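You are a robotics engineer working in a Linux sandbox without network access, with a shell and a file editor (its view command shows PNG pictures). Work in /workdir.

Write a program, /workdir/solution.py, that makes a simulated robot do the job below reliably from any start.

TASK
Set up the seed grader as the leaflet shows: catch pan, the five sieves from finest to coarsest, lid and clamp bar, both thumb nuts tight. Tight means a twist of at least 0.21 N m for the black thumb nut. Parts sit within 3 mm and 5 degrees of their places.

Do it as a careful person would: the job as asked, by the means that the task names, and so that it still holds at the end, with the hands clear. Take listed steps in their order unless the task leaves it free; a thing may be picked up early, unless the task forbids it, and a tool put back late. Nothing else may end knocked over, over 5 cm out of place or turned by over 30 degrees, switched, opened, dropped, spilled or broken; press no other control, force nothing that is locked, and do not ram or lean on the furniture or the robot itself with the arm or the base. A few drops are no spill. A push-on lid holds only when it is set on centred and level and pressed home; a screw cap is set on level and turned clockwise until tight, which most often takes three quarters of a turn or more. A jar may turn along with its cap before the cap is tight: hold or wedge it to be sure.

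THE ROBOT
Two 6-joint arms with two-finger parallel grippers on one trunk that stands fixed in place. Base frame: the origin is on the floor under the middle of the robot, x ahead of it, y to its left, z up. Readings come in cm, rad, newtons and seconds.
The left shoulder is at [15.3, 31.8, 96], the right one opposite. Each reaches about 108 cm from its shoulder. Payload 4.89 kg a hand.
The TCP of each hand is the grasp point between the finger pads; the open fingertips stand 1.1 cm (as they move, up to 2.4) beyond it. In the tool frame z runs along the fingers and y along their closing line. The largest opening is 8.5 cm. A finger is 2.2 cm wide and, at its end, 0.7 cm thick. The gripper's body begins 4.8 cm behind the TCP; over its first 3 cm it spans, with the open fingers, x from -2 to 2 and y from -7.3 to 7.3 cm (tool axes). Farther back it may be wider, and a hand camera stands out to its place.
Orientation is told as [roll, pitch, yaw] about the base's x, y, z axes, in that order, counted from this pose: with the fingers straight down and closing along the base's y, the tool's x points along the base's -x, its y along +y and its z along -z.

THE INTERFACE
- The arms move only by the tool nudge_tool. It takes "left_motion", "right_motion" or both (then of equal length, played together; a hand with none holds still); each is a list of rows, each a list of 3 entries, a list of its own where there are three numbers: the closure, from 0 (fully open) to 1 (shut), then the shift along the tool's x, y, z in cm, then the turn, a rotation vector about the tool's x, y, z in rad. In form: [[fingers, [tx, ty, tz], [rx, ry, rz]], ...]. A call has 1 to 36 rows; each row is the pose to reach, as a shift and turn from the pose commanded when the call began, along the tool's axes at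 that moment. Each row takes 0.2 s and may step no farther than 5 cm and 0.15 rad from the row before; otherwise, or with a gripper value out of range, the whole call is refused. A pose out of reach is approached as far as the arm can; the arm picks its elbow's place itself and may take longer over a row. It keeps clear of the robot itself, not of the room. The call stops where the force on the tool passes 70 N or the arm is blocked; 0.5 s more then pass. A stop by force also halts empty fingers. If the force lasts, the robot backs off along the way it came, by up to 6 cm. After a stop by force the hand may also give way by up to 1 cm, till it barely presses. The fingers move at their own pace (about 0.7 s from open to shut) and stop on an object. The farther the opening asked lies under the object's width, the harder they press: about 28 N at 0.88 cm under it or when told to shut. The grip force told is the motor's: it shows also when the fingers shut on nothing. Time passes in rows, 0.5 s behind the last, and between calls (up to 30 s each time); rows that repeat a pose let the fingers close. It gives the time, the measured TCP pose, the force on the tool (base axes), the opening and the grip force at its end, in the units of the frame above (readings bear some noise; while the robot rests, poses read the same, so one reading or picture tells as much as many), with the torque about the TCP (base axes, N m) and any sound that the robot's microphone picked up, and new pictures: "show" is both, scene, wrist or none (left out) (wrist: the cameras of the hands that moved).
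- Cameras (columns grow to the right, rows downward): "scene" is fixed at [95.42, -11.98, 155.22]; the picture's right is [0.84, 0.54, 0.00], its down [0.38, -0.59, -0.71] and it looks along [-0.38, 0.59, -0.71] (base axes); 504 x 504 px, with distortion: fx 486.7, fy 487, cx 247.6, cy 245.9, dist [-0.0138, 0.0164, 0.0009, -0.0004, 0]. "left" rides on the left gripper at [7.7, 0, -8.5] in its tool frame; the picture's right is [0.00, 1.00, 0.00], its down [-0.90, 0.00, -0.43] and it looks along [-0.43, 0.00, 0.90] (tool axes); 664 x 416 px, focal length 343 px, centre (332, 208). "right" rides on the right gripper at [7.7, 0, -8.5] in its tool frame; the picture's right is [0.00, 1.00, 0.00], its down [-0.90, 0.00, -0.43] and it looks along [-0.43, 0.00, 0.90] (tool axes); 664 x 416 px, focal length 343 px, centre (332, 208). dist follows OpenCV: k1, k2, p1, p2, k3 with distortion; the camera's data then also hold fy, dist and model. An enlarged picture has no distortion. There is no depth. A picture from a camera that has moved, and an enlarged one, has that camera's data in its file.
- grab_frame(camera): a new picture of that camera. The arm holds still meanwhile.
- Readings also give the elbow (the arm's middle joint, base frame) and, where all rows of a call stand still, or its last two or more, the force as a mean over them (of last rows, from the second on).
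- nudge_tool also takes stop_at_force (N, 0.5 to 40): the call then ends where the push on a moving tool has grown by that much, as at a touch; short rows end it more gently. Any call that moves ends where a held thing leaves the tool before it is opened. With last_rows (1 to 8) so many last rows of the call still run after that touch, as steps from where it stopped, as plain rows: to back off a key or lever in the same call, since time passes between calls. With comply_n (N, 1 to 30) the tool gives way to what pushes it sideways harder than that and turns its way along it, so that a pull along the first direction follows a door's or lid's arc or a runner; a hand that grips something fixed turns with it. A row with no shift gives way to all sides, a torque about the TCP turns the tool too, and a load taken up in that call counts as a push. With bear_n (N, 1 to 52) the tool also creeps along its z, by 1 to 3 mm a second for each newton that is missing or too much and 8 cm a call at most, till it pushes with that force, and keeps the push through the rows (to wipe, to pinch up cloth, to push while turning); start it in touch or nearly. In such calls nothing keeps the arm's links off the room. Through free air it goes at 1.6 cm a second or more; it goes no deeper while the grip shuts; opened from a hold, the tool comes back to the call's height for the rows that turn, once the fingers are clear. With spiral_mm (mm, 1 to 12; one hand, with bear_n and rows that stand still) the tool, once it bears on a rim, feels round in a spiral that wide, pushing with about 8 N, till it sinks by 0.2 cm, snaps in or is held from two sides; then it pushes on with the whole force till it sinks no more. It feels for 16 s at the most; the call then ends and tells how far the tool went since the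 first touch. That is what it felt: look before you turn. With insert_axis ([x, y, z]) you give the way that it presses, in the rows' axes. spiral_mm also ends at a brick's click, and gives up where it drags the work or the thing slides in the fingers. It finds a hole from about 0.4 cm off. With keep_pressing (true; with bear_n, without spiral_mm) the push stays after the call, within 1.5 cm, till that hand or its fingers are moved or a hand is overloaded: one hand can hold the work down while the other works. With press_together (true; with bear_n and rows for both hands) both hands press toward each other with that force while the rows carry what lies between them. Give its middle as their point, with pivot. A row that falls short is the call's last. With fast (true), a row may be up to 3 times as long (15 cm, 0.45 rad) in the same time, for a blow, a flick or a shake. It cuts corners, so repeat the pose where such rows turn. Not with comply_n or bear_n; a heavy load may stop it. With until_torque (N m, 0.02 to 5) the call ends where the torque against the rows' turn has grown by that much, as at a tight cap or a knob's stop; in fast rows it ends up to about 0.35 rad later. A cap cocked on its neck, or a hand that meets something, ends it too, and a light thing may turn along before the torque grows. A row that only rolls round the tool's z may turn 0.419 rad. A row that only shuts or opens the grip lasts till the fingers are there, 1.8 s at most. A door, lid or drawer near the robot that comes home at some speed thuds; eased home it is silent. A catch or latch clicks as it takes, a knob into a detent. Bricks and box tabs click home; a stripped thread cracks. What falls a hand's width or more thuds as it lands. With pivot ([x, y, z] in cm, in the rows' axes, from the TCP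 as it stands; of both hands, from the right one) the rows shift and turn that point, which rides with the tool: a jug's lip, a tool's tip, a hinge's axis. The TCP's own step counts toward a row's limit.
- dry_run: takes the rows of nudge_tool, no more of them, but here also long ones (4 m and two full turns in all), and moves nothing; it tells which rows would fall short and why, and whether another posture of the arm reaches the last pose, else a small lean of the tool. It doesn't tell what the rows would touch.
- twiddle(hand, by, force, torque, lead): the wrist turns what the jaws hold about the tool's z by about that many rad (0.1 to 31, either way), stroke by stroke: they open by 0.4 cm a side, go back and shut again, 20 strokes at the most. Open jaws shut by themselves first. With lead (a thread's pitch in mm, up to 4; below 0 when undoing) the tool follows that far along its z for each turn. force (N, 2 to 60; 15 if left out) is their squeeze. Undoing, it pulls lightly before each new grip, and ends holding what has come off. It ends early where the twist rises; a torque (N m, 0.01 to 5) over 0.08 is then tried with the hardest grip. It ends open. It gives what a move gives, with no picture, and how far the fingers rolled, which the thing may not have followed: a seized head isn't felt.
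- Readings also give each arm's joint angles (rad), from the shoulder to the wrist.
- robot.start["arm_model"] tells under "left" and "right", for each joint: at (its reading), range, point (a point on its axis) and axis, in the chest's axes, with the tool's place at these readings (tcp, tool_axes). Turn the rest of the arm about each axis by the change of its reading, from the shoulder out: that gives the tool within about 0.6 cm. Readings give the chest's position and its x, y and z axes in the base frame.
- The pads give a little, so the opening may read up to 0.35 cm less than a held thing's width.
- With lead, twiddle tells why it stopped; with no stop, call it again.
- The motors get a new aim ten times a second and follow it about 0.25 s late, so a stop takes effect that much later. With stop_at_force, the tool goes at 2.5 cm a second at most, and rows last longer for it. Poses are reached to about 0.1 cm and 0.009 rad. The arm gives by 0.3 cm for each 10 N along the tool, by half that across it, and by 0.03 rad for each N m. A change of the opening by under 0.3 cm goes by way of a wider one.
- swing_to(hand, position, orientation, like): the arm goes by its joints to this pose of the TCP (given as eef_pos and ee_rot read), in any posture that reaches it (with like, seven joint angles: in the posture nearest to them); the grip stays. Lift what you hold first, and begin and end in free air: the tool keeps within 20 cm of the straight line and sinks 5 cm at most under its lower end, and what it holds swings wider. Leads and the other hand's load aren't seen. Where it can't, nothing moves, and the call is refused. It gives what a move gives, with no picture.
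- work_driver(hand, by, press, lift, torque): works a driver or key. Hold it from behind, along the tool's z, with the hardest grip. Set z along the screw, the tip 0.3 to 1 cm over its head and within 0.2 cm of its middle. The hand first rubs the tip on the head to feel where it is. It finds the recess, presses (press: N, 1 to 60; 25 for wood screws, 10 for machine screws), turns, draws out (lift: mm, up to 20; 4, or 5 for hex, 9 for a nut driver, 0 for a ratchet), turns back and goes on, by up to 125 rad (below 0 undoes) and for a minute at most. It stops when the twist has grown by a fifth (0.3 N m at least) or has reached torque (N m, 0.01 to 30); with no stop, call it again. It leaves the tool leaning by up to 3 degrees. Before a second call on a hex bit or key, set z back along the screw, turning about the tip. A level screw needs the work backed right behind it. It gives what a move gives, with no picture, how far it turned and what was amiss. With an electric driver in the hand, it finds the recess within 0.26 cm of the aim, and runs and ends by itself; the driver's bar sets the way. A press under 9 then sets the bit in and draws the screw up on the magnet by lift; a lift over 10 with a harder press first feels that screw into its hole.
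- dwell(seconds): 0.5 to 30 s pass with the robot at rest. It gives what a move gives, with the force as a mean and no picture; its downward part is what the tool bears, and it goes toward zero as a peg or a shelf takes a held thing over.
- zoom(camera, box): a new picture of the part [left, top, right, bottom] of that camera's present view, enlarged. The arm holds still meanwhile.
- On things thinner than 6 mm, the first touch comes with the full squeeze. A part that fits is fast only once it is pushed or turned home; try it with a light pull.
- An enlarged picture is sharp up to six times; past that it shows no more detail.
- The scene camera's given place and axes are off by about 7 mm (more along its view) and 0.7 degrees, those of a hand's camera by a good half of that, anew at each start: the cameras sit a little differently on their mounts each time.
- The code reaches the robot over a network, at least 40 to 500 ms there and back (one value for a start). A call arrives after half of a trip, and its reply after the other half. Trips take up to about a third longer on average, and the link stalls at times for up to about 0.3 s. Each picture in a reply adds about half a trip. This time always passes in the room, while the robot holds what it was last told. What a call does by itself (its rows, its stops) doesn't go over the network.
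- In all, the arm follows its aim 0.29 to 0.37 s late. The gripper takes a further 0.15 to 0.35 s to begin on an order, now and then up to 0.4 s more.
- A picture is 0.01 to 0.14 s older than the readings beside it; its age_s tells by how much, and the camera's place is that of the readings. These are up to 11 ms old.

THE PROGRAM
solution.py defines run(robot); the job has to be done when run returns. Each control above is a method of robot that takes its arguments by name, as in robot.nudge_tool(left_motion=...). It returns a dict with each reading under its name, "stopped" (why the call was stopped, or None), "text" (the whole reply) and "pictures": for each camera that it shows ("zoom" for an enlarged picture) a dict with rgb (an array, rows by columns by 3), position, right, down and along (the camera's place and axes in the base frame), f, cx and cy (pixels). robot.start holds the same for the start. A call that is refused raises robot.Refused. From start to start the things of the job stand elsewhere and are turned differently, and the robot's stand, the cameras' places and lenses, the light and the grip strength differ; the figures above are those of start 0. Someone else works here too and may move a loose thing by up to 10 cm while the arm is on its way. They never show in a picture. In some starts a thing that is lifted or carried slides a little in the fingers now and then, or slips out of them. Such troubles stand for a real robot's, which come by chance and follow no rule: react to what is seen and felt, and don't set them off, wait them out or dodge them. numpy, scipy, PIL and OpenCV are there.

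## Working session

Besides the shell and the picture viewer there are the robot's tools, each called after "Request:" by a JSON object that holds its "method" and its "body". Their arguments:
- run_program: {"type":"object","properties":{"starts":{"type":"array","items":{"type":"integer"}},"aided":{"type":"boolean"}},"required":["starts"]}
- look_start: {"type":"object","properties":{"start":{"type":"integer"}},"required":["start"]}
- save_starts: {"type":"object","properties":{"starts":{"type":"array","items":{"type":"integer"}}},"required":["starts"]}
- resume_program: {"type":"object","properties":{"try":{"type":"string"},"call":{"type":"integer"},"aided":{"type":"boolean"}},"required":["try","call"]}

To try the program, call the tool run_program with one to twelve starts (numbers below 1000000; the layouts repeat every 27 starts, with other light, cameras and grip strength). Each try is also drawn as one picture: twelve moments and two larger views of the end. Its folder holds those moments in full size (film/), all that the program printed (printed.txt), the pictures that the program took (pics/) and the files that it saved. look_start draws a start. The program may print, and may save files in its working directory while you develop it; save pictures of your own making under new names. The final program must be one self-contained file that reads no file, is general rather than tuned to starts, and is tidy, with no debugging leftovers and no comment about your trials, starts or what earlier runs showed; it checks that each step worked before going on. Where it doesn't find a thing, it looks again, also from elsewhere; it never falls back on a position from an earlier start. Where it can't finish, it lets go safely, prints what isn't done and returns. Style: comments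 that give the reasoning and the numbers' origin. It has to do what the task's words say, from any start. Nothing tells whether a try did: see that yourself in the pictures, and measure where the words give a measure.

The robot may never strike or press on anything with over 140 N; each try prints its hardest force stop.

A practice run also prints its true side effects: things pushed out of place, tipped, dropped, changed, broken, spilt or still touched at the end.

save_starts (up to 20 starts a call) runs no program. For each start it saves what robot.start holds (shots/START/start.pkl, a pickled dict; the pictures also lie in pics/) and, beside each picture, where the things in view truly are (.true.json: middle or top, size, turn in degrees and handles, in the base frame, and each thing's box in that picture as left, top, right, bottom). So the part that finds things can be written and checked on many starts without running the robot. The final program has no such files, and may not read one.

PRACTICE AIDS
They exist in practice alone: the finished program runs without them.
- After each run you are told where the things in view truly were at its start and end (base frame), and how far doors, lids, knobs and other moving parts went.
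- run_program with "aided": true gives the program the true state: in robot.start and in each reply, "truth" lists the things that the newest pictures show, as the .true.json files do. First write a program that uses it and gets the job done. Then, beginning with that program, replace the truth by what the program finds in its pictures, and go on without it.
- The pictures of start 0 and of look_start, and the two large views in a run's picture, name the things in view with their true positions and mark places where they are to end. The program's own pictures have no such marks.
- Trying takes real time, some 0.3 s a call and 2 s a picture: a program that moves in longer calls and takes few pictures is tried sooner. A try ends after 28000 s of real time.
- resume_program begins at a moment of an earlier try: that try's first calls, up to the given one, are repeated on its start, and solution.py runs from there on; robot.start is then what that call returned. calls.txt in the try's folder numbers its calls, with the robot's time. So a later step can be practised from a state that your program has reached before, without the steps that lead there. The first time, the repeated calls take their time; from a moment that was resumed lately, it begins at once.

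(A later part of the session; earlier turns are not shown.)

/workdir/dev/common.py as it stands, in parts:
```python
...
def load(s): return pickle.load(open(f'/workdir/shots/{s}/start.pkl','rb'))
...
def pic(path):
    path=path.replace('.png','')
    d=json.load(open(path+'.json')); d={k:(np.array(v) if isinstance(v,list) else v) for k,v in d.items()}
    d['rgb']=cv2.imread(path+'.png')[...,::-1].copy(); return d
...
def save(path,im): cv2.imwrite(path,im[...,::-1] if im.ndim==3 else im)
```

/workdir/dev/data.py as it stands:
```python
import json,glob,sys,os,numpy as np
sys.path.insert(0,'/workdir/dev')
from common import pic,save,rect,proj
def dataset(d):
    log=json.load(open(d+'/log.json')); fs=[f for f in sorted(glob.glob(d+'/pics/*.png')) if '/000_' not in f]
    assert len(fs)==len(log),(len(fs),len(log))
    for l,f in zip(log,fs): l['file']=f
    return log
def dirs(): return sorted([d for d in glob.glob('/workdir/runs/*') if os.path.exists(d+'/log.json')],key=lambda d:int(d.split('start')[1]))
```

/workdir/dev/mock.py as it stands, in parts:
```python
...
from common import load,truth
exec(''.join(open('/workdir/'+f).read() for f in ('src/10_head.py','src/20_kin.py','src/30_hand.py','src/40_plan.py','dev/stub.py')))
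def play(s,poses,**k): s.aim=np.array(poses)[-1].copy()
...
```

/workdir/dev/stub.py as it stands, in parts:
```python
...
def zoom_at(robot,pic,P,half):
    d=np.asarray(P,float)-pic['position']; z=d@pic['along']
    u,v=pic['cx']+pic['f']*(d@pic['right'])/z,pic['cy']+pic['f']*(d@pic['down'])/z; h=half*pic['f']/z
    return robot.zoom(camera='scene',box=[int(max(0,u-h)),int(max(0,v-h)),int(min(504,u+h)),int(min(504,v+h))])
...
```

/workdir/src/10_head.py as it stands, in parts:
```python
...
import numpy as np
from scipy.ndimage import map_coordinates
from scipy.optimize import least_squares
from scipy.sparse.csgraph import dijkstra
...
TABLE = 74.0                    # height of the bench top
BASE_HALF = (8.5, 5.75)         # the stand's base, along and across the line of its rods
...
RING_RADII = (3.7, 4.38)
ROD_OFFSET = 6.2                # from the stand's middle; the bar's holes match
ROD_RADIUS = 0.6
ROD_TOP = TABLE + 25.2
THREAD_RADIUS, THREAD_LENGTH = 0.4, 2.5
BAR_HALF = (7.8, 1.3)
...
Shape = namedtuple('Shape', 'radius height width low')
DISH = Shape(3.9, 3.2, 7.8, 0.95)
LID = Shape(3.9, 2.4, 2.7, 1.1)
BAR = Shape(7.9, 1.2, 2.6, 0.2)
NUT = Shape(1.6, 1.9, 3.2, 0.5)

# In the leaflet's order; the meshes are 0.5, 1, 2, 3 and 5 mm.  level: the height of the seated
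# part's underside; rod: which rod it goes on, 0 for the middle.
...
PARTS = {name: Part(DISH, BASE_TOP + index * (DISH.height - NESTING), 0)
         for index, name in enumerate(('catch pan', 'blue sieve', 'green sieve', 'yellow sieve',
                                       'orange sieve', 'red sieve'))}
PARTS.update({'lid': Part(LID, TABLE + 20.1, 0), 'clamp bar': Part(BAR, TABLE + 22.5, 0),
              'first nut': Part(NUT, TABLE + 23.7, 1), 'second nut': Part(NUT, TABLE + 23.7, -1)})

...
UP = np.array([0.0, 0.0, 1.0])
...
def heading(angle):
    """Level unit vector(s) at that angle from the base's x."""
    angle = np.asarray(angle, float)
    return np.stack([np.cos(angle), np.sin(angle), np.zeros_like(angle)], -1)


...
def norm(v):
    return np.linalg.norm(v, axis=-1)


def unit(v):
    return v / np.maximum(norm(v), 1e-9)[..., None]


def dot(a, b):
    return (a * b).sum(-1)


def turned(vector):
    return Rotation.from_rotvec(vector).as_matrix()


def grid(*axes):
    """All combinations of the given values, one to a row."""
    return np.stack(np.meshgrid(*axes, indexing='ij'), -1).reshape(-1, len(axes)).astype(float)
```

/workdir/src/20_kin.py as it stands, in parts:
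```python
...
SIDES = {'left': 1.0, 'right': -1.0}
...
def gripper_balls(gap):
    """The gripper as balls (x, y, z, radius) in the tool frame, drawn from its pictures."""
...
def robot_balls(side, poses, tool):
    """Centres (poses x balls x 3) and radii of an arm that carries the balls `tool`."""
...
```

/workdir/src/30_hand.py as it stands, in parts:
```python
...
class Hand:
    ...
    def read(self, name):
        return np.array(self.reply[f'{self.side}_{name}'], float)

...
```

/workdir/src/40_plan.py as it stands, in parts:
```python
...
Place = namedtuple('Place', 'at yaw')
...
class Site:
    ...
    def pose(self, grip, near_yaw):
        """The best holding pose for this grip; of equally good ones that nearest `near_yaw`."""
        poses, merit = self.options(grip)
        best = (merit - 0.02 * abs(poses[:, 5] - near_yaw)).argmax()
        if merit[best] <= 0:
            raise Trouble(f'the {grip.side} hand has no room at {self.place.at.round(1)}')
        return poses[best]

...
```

View /workdir/dev/t.png

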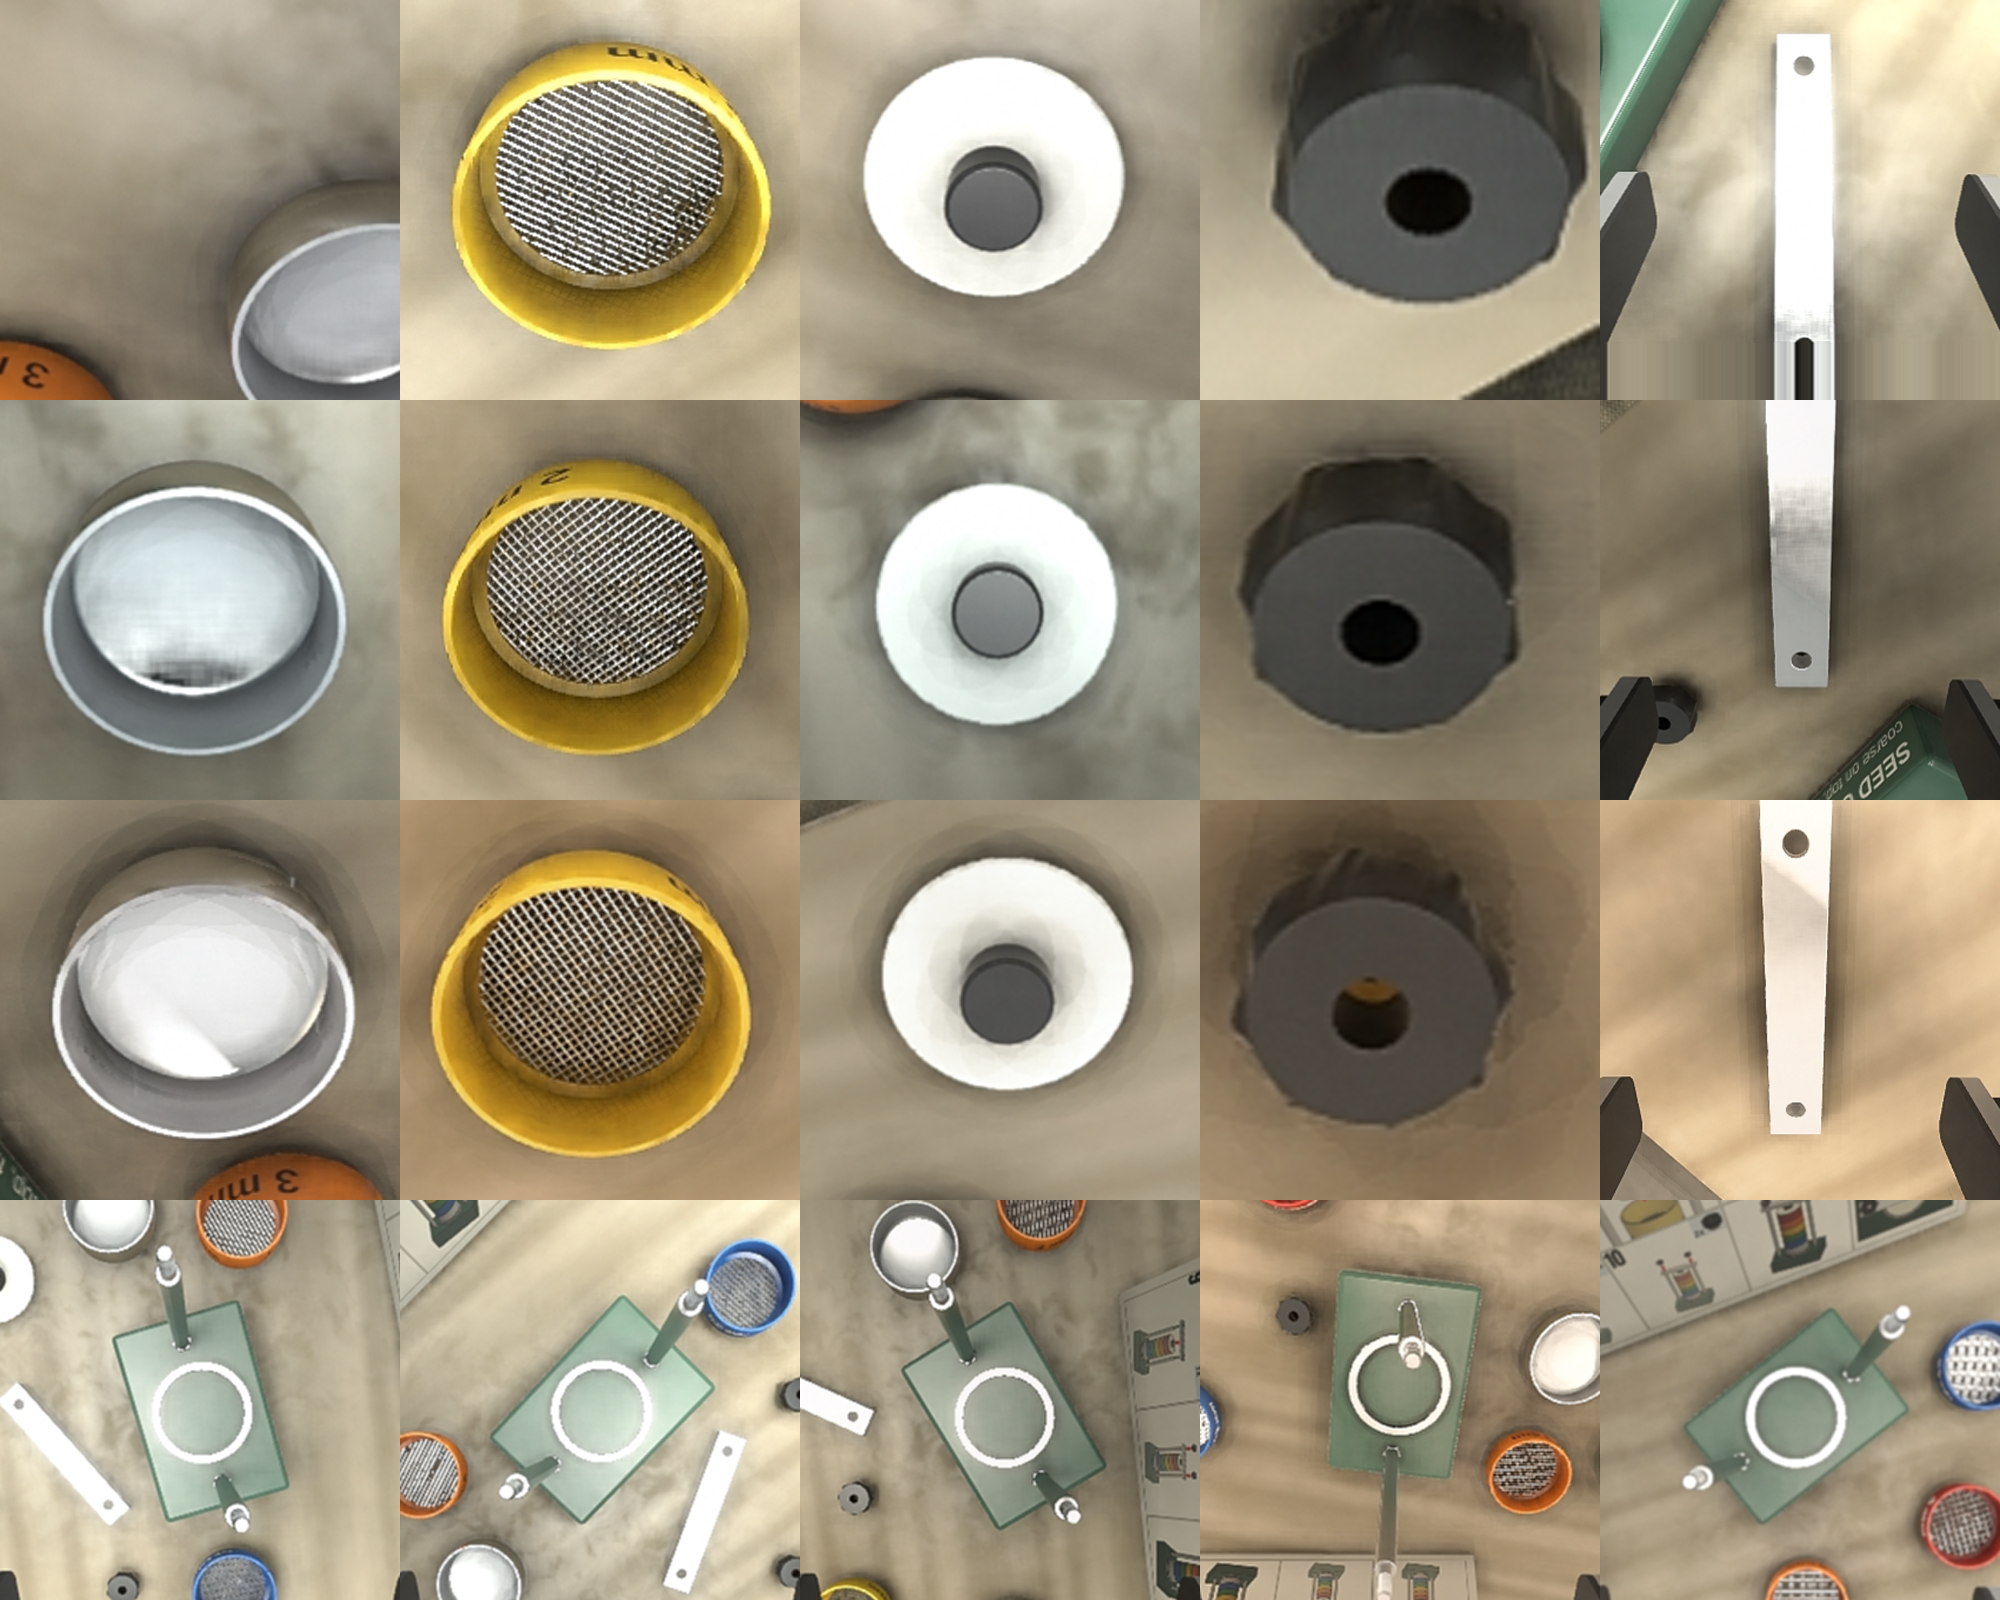

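```bash
cd /workdir; python3 - <<'EOF'
s=open('src/10_head.py').read()
s=s.replace("NUT = Shape(1.6, 1.9, 3.2, 0.5)\n","NUT = Shape(1.6, 1.9, 3.2, 0.5)\nSTAND = Shape(10.3, 4.8, 11.5, 0.0)\n")
s=s.replace("from scipy.ndimage import map_coordinates\n","")
open('src/10_head.py','w').write(s)
EOF
cat > src/50_see.py <<'EOF'
# ------------------------------------------------------------------------------------------
# Measuring in pictures: the known edges of a part are laid onto the edges that a picture shows
# ------------------------------------------------------------------------------------------
class View:
    """A picture without distortion, its camera, and what the robot hides of it."""

    def __init__(self, picture, body, mount=np.zeros(6)):
        self.rgb = np.asarray(picture['rgb'], np.float32)
        self.f, self.centre = picture['f'], np.array([picture['cx'], picture['cy']]) - CENTRE_SHIFT
        self.given = np.array([picture[key] for key in ('position', 'right', 'down', 'along')])
        self.body, self.blurs = body, {}
        self.remount(mount)

    def remount(self, mount):
        """Corrects the camera's given place by a shift and a turn in its own axes."""
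        self.eye = self.given[0] + mount[:3] @ self.given[1:]
        self.axes = turned(mount[3:]).T @ self.given[1:]
        self.cover = None

    def depth(self, points):
        return np.maximum((points - self.eye) @ self.axes[2], 0.1)

    def project(self, points):
        across = (points - self.eye) @ self.axes[:2].T
        return self.centre + self.f * across / self.depth(points)[..., None]

    def rays(self, pixels):
        return unit((pixels - self.centre) / self.f @ self.axes[:2] + self.axes[2])

    def shows(self, points):
        """Which of the points lie in the picture and not behind the robot."""
        if self.cover is None:
            self.cover = np.full(self.rgb.shape[:2], 1e3, np.float32)
            depth = self.depth(self.body[:, :3])
            rim = heading(np.arange(12) * np.pi / 6) @ self.axes
            for ball, far in sorted(zip(self.body, depth), key=lambda pair: -pair[1]):
                if far > ball[3] + 1:
                    outline = self.project(ball[:3] + (ball[3] + 0.15) * rim)
                    cv2.fillConvexPoly(self.cover, outline.astype(np.int32), far - ball[3])
        cover = cv2.remap(self.cover, np.float32(self.project(points))[None], None,
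                          cv2.INTER_NEAREST)
        return cover[0] > self.depth(points)

    def sample(self, pixels, blur=0.0):
        """The colours at a table of pixels, from the picture blurred by about that many."""
        level = max(round(2 * np.log2(max(blur, 0.1))), -2)
        if level not in self.blurs:
            self.blurs[level] = cv2.GaussianBlur(self.rgb, None, 2 ** (level / 2))
        return cv2.remap(self.blurs[level], np.float32(pixels), None, cv2.INTER_LINEAR,
                         borderMode=cv2.BORDER_REPLICATE)


CENTRE_SHIFT = 0.5


def circle(radius, height, count, x=0.0):
    """An edge, as rows of a point and the way it runs there: anticlockwise seen from above."""
    angles = (np.arange(count) + 0.5) * 2 * np.pi / count
    return np.stack([radius * heading(angles) + (x, 0, height), heading(angles + np.pi / 2)], 1)


def line(start, end, count):
    points = np.linspace(start, end, 2 * count + 1)[1::2]
    return np.stack([points, np.tile(unit(points[1] - points[0]), (count, 1))], 1)


def oblong(half, height, counts):
    corners = [(sx * half[0], sy * half[1], height)
               for sx, sy in ((-1, -1), (1, -1), (1, 1), (-1, 1), (-1, -1))]
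    return np.vstack([line(corners[i], corners[i + 1], counts[i % 2]) for i in range(4)])


def facing(edge, eye, sign=1):
    """That part of an edge whose wall faces the eye, or with sign -1 faces away."""
    return edge[sign * dot(np.cross(edge[:, 1], UP), eye - edge[:, 0]) > 0]


def rounded(core, radius, eye):
    """The outline of a rod or a rounded edge, given its core."""
    aside = unit(np.cross(core[:, 1], eye - core[:, 0]))
    return np.stack([core[:, 0] + radius * aside, core[:, 1]], 1)


def edges_of(shape, eye):
    """The edges of a part that show from `eye`, both in the part's own frame."""
    if shape is DISH:
        edges = [circle(3.9, 3.2, 60), circle(3.68, 3.2, 48), facing(circle(3.9, 0.6, 36), eye)]
    elif shape is LID:
        edges = [circle(3.9, 0.8, 60), facing(circle(1.4, 2.3, 36), eye, -1),
                 facing(circle(1.4, 0.9, 36), eye)]
    elif shape is NUT:
        edges = [circle(1.48, 1.9, 36), circle(0.45, 1.9, 20), facing(circle(1.5, 0.5, 20), eye)]
    elif shape is BAR:
        edges = [oblong(BAR_HALF, 1.2, (24, 8))]
        edges += [circle(0.5, 1.2, 16, x) for x in (-ROD_OFFSET, ROD_OFFSET)]
    else:
        edges = [circle(radius, 4.8, 48) for radius in RING_RADII]
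        core = np.subtract(BASE_HALF, 0.3)
        edges += [rounded(facing(oblong(core, 4.1, (16, 10)), eye, -1), 0.3, eye),
                  rounded(facing(oblong(core, 0.3, (16, 10)), eye), 0.3, eye)]
        for x in (-ROD_OFFSET, ROD_OFFSET):
            foot, neck = (x, 0, 12.0), (x, 0, 22.0)
            edges += [rounded(line(*ends, 8), ROD_RADIUS, eye) for ends in ((foot, neck), (neck, foot))]
            edges += [circle(THREAD_RADIUS, ROD_TOP - TABLE, 12, x)]
    return edges


# A part's place and axes as one picture has them.  support: how well the picture bears the
# edges out, 0 for clutter and near 1 at best; points, normals, pixels: the edges as found.
Sighting = namedtuple('Sighting', 'at axes support view points normals pixels group')

# Steps in hue count double: shadows, wood grain and wire mesh change only the brightness.
COLOUR_AXES = np.float32([[1, 1, 1], [2.4, -2.4, 0], [1.4, 1.4, -2.8]]).T / 3
FAINT = 0.03                    # a slope, as a share of the brightness, that counts as half an edge


def trace(view, shape, at, axes):
    """The edge points in view: in the part's frame, as pixels, and their normals there."""
    groups = edges_of(shape, (view.eye - at) @ axes)
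    group = np.concatenate([np.full(len(g), i) for i, g in enumerate(groups)])
    edges = np.vstack(groups)
    seen = view.shows(at + edges[:, 0] @ axes.T)
    local, ways = edges[seen, 0], edges[seen, 1]
    pixels = view.project(at + local @ axes.T)
    along = unit(view.project(at + (local + 0.01 * ways) @ axes.T) - pixels)
    return local, pixels, along[:, ::-1] * (1, -1), seen.mean(), group[seen]


def slopes(view, pixels, normals, offsets, blur):
    """How steeply the colour changes across and along the edges, at offsets across them."""
    centres = pixels[:, None] + offsets[:, None] * normals[:, None]
    across = max(blur, 0.6) * normals[:, None]
    along = 1.5 * across[..., ::-1] * (1, -1)
    a, b, c, d = (view.sample(centres + i * across + j * along, blur) @ COLOUR_AXES
                  for i in (-1, 1) for j in (-1, 1))
    brightness = (a + b + c + d)[..., 0].mean(1, keepdims=True) + 100
    return norm(a + b - c - d) / brightness, norm(a - b + c - d) / brightness / 1.5


def agreement(across, along):
    """1 on a clear edge that runs as it should, -1 on one that crosses it, 0 on none."""
    return (across ** 2 - along ** 2) / (across ** 2 + along ** 2 + FAINT ** 2)


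def fit(view, shape, at, axes, freedoms):
    """Lays a part's edges onto the picture; None if too little of it is in view.

    Each of `freedoms` is a shift and a turn by which the part may lie off `at` and `axes`, either
    way.  All their combinations are tried on ever finer grids, since the nearest edge is often
    the wrong one; least squares then give the last fraction of a pixel.
    """
    freedoms, reach = np.array(freedoms, float), 1.0
    trials = grid(*[np.linspace(-1, 1, 13)] * len(freedoms))
    while True:
        local, pixels, normals, share, group = trace(view, shape, at, axes)
        if share < 0.45:
            return None
        arms = local @ axes.T
        rates = np.stack([dot(view.project(at + arms + 0.01 * (way[:3] + np.cross(way[3:], arms)))
                              - pixels, normals) for way in freedoms], 1) / 0.01
        spacing = reach * np.sqrt((rates ** 2).mean(0)).max() / 6
        if spacing > 0.3:
            step = max(spacing / 2, 0.3)
            index = np.rint(reach * trials @ rates.T / step).astype(int)
            most = abs(index).max()
            merit = agreement(*slopes(view, pixels, normals, step * np.arange(-most, most + 1),
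                                      0.7 * spacing))
            move = reach * trials[merit[np.arange(len(pixels)), index + most].sum(1).argmax()]
        else:
            offsets = np.linspace(-1.6, 1.6, 33)
            across, along = slopes(view, pixels, normals, offsets, 0.7)
            peaks = np.arange(len(pixels)), across.argmax(1)
            found, merit = offsets[peaks[1]], agreement(across[peaks], along[peaks])
            good = (abs(found) < 1.55) & (merit > 0.3)
            move = np.zeros(len(freedoms))
            for _ in range(4):
                weighted = rates.T * good * merit / (1 + ((rates @ move - found) / 0.6) ** 2)
                move = np.linalg.solve(weighted @ rates + np.eye(len(move)), weighted @ found)
        at, axes = at + move @ freedoms[:, :3], turned(move @ freedoms[:, 3:]) @ axes
        if spacing <= 0.3:
            support = (merit / (1 + (rates @ move - found) ** 4)).mean()
            return Sighting(at, axes, support, view, local[good], normals[good],
                            (pixels + found[:, None] * normals)[good], group[good])
        reach /= 3


def on_bench(shape, reach):
    """The freedoms of a part that lies flat, somewhere within `reach`."""
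    ways = np.diag([reach, reach, 0, 0, 0, reach / 8])
    return ways[[0, 1, 5] if shape in (BAR, STAND) else [0, 1]]


def place_of(sighting):
    return Place(sighting.at, np.arctan2(sighting.axes[1, 0], sighting.axes[0, 0]))


def reconcile(sightings):
    """The mount of a hand's camera that makes its pictures agree, and the places that follow.

    `sightings` lists, for each name, that thing as seen from different poses of the hand.
    """
    def misfits(values):
        result = [values[:6] / np.repeat([0.4, 0.007], 3)]      # the mount's stated errors
        for view in {seen.view for row in sightings.values() for seen in row}:
            view.remount(values[:6])
        for row, (x, y, yaw) in zip(sightings.values(), values[6:].reshape(-1, 3)):
            axes = turned(yaw * UP)
            result.append([yaw / 0.02])
            for seen in row:
                pixels = seen.view.project((x, y, TABLE) + seen.points @ (axes @ row[0].axes).T)
                result.append(dot(pixels - seen.pixels, seen.normals))
        return np.concatenate(result)

    start = np.concatenate([np.zeros(6)] + [(*row[0].at[:2], 0) for row in sightings.values()])
    values = least_squares(misfits, start, x_scale='jac', max_nfev=5).x
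    values = least_squares(misfits, values, x_scale='jac', loss='soft_l1', f_scale=0.4,
                           max_nfev=15).x
    places = {name: Place(np.array([x, y, TABLE]), place_of(row[0]).yaw + yaw)
              for (name, row), (x, y, yaw) in zip(sightings.items(), values[6:].reshape(-1, 3))}
    return values[:6], places, np.median(abs(misfits(values)))


EOF
cat > dev/lib.py <<'EOF'
import sys; sys.path.insert(0,'/workdir/dev')
from data import *
import time,pickle
exec(''.join(open(f).read() for f in sorted(glob.glob('/workdir/src/*.py'))))
def body_of(poses,gaps):
    out=[]
    for k in SIDES:
        c,r=robot_balls(k,np.array(poses[k]),gripper_balls(round(min(gaps[k],8.5),1))); out.append(np.column_stack([c[0],r]))
    return np.vstack(out)
def view_of(l,mount=np.zeros(6)): return View(pic(l['file']),body_of(l['poses'],l['gaps']),mount)
def things(T):
    out={}
    for t in sorted(T,key=lambda t:t['centre'][1]):
        n=t['name']; p=Place(np.array([*t['centre'][:2],TABLE]),np.radians(t['yaw']))
        if 'lid' in n: n='lid'
        if 'nut' in n: n='second nut' if 'first nut' in out else 'first nut'
        if 'stand' in n: n='stand'
        if n in PARTS or n=='stand': out[n]=p
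    return out
def shp(n): return STAND if n=='stand' else PARTS[n].shape
def draw(view,sights,k=2):
    im=cv2.resize(view.rgb.astype(np.uint8),None,fx=k,fy=k,interpolation=cv2.INTER_CUBIC)
    for n,s in sights:
        for p in s.pixels: cv2.circle(im,tuple(int(round(x)) for x in (p+.5)*k-.5),1,(255,0,255),-1)
        cv2.putText(im,'%s %.2f'%(n[:6],s.support),tuple(int(x*k) for x in view.project(s.at)),0,0.5,(0,255,255),2)
    return im
EOF
cat > dev/t_cal.py <<'EOF'
from lib import *
from collections import defaultdict
res=defaultdict(list); errs=defaultdict(list); sup=defaultdict(list); mounts={}
for d in dirs():
    L=dataset(d)
    for side in SIDES:
        ls=[l for l in L if l['tag']=='stand' and l['cam']==side]
        if not ls: continue
        t0=time.time(); S=defaultdict(list)
        for l in ls:
            v=view_of(l)
            for n,p in things(l['truth']).items():
                s=fit(v,shp(n),p.at,turned(p.yaw*UP),on_bench(shp(n),1.5))
                if s: sup['far '+n.split()[-1]].append(s.support)
                if s and s.support>0.45: S[n].append(s)
        t1=time.time(); m,P,r=reconcile(S); T=things(ls[-1]['truth']); mounts[d,side]=m
        def note(tag,n,s,at,axes):
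            w=at+s.points@axes.T; e=dot(s.pixels-s.view.project(w),s.normals)*s.view.depth(w)/s.view.f
            near=dot((w-at)*(1,1,0),s.view.eye-w)>0
            for g in set(s.group):
                for nr in (0,1):
                    k=(s.group==g)&(near==nr)
                    if k.sum()>2: res[tag,n.split()[-1],g,nr].append(np.median(e[k]))
        for n in S:
            for s in S[n]: note('far',n,s,P[n].at,turned(P[n].yaw*UP))
        out=[]
        for l in L:
            if l['cam']==side and l['tag'] in PARTS:
                v=view_of(l,m); n=l['tag']; pose=np.array(l['poses'][side]); p=min([p for k,p in things(l['truth']).items() if k.split()[-1]==n.split()[-1]],key=lambda p:norm(p.at-pose[:3]))
                if norm((p.at-pose[:3])[:2])>3.5: continue
                s=fit(v,shp(n),p.at+(.6,-.5,0),turned((p.yaw+.05)*UP),on_bench(shp(n),1.5))
                if s is None: print('none',n); continue
                e=(s.at-p.at)@turned(pose[5]*UP); errs[n.split()[-1]].append(e[:2]); sup['near '+n.split()[-1]].append(s.support); out.append(e[:2]); note('near',n,s,s.at,s.axes)
        print(d[-8:],side[0],m[:3].round(2),np.degrees(m[3:]).round(2),'r %.2f'%r,'n',sum(map(len,S.values())),'stand',(P['stand'].at-T['stand'].at)[:2].round(2),np.degrees(P['stand'].yaw-T['stand'].yaw).round(1),'close',np.mean(out,0).round(2),'%.1f %.1f'%(t1-t0,time.time()-t1))
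pickle.dump(mounts,open('/workdir/dev/mounts.pkl','wb'))
print('mean mount',np.mean(list(mounts.values()),0),np.std(list(mounts.values()),0))
for k in errs: print(k,np.mean(errs[k],0),np.std(errs[k],0),np.abs(errs[k]).max(0))
for k in sorted(sup): print(k,np.percentile(sup[k],[0,5,25,50,90]).round(2))
last=None
for k in sorted(res):
    if k[:2]!=last: print('\n',*k[:2],end=': '); last=k[:2]
    print('%d%s %.3f'%(k[2],'fn'[k[3]],np.mean(res[k])),end=' | ')
EOF
cd dev && python3 t_cal.py
```

```text
7_start0 l [ 0.01 -0.18 -0.14] [-0.21  0.36  0.08] r 0.31 n 23 stand [-0.05  0.06] -0.1 close [0.08 0.1 ] 0.2 0.4
7_start1 l [-0.25  0.41  0.16] [0.03 0.11 0.12] r 0.38 n 25 stand [-0.03  0.02] 0.3 close [0.07 0.16] 0.2 0.4
7_start1 r [-0.09  0.25  0.07] [-0.07 -0.15  0.4 ] r 0.37 n 21 stand [-0.    0.06] -0.1 close [-0.09  0.06] 0.2 0.4
7_start2 l [ 0.22  0.16 -0.14] [-0.22 -0.13 -0.31] r 0.49 n 25 stand [0.07 0.06] 0.3 close [0.05 0.02] 0.2 0.5
7_start3 l [-0.61  0.47 -0.37] [0.13 0.11 0.14] r 0.45 n 26 stand [-0.05  0.01] -0.3 close [0.03 0.  ] 0.2 0.4
7_start3 r [-0.47  0.06 -0.33] [-0.17  0.14 -0.1 ] r 0.32 n 25 stand [-0.03  0.06] -0.0 close [-0.01  0.02] 0.2 0.5
7_start4 l [-0.14  0.22 -0.45] [-0.19 -0.07 -0.34] r 0.40 n 23 stand [ 0.12 -0.  ] -0.3 close [ 0.12 -0.01] 0.2 0.3
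7_start4 r [0.3  0.06 0.08] [ 0.13 -0.15 -0.12] r 0.34 n 25 stand [ 0.05 -0.01] -0.4 close [ 0.09 -0.03] 0.2 0.4
7_start5 l [-0.54 -0.17 -1.04] [ 0.01  0.15 -0.45] r 0.38 n 22 stand [ 0.11 -0.09] 0.1 close [-0.07 -0.19] 0.2 0.3Traceback (most recent call last):
  File "/workdir/dev/t_cal.py", line 34, in <module>
    print(d[-8:],side[0],m[:3].round(2),np.degrees(m[3:]).round(2),'r %.2f'%r,'n',sum(map(len,S.values())),'stand',(P['stand'].at-T['stand'].at)[:2].round(2),np.degrees(P['stand'].yaw-T['stand'].yaw).round(1),'close',np.mean(out,0).round(2),'%.1f %.1f'%(t1-t0,time.time()-t1))
                                                                                                                    ~^^^^^^^^^
KeyError: 'stand'
```

```bash
cd /workdir/dev && sed -i "s/^        print(d\[-8:\]/        P.setdefault('stand',Place(np.zeros(3),0))\n        if len(sys.argv)>1: print(d[-8:]/" t_cal.py && python3 t_cal.py; cat > t_show.py <<'EOF'
from lib import *
M=pickle.load(open('/workdir/dev/mounts.pkl','rb')); ims=[]
for a in sys.argv[1:]:
    st,i=a.split(':'); d=[x for x in dirs() if x.endswith('start'+st)][0]; L=dataset(d); l=[l for l in L if l['tag']=='stand'][int(i)]
    v=view_of(l,M[d,l['cam']]); k=3; im=cv2.resize(v.rgb.astype(np.uint8),None,fx=k,fy=k,interpolation=cv2.INTER_CUBIC)
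    for n,p in things(l['truth']).items():
        for q in trace(v,shp(n),p.at,turned(p.yaw*UP))[1]: cv2.circle(im,tuple(int(round(x)) for x in (q+.5)*k-.5),1,(255,0,255),-1)
    ims.append(im[:900])
save('/workdir/dev/t.png',np.vstack(ims))
EOF
python3 t_show.py 5:3 22:0
```

```text
mean mount [-0.09624492  0.09309396 -0.2237427   0.0013663  -0.00087481 -0.00169399] [0.26353799 0.20746916 0.35260012 0.00406509 0.0038068  0.004387  ]
nut [ 0.03427312 -0.0028816 ] [0.06080845 0.06616073] [0.14347359 0.14923288]
sieve [0.05311431 0.00635411] [0.07959653 0.11153675] [0.22772197 0.2614423 ]
bar [0.10082286 0.02803947] [0.14309835 0.05766826] [0.37549492 0.14378584]
pan [ 0.06153262 -0.00991364] [0.08278775 0.07969141] [0.22065398 0.20246384]
lid [0.10657283 0.03535089] [0.07902562 0.07493407] [0.22921301 0.15122496]
far bar [0.58 0.63 0.75 0.81 0.9 ]
far lid [0.68 0.79 0.87 0.92 0.94]
far nut [0.23 0.5  0.6  0.67 0.76]
far pan [0.41 0.52 0.6  0.66 0.73]
far sieve [0.38 0.47 0.55 0.6  0.68]
far stand [0.33 0.43 0.58 0.64 0.73]
near bar [0.64 0.65 0.72 0.78 0.93]
near lid [0.37 0.45 0.51 0.56 0.86]
near nut [0.46 0.51 0.55 0.6  0.67]
near pan [0.42 0.46 0.51 0.52 0.87]
near sieve [0.36 0.41 0.48 0.52 0.79]

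 far bar: 0f -0.025 | 0n -0.032 | 1f 0.077 | 1n 0.071 | 2f 0.074 | 2n 0.077 | 
 far lid: 0f -0.042 | 0n -0.048 | 1f 0.040 | 2n 0.057 | 
 far nut: 0f 0.053 | 0n 0.027 | 1f 0.105 | 1n 0.082 | 2n 0.081 | 
 far pan: 0f 0.002 | 0n -0.016 | 1f 0.017 | 1n -0.062 | 2n 0.003 | 
 far sieve: 0f 0.080 | 0n 0.016 | 1f -0.031 | 1n -0.019 | 2n 0.015 | 
 far stand: 0f 0.022 | 0n 0.074 | 1f 0.012 | 1n 0.060 | 2f 0.016 | 2n -0.028 | 3f 0.005 | 3n -0.009 | 4f -0.004 | 4n -0.010 | 5f -0.020 | 5n -0.035 | 6f 0.042 | 6n 0.045 | 7f -0.032 | 7n -0.046 | 8f -0.018 | 8n -0.018 | 9f 0.046 | 9n 0.030 | 
 near bar: 0f -0.010 | 0n -0.007 | 1f 0.009 | 1n -0.004 | 2f -0.010 | 2n 0.002 | 
 near lid: 0f -0.053 | 0n -0.046 | 1f 0.009 | 2n -0.009 | 
 near nut: 0f 0.039 | 0n 0.022 | 1f 0.041 | 1n 0.006 | 2n 0.017 | 
 near pan: 0f -0.009 | 0n -0.002 | 1f -0.027 | 1n -0.023 | 2n -0.020 | 
 near sieve: 0f -0.013 | 0n -0.003 | 1f -0.026 | 1n -0.006 | 2n -0.015 | 
```

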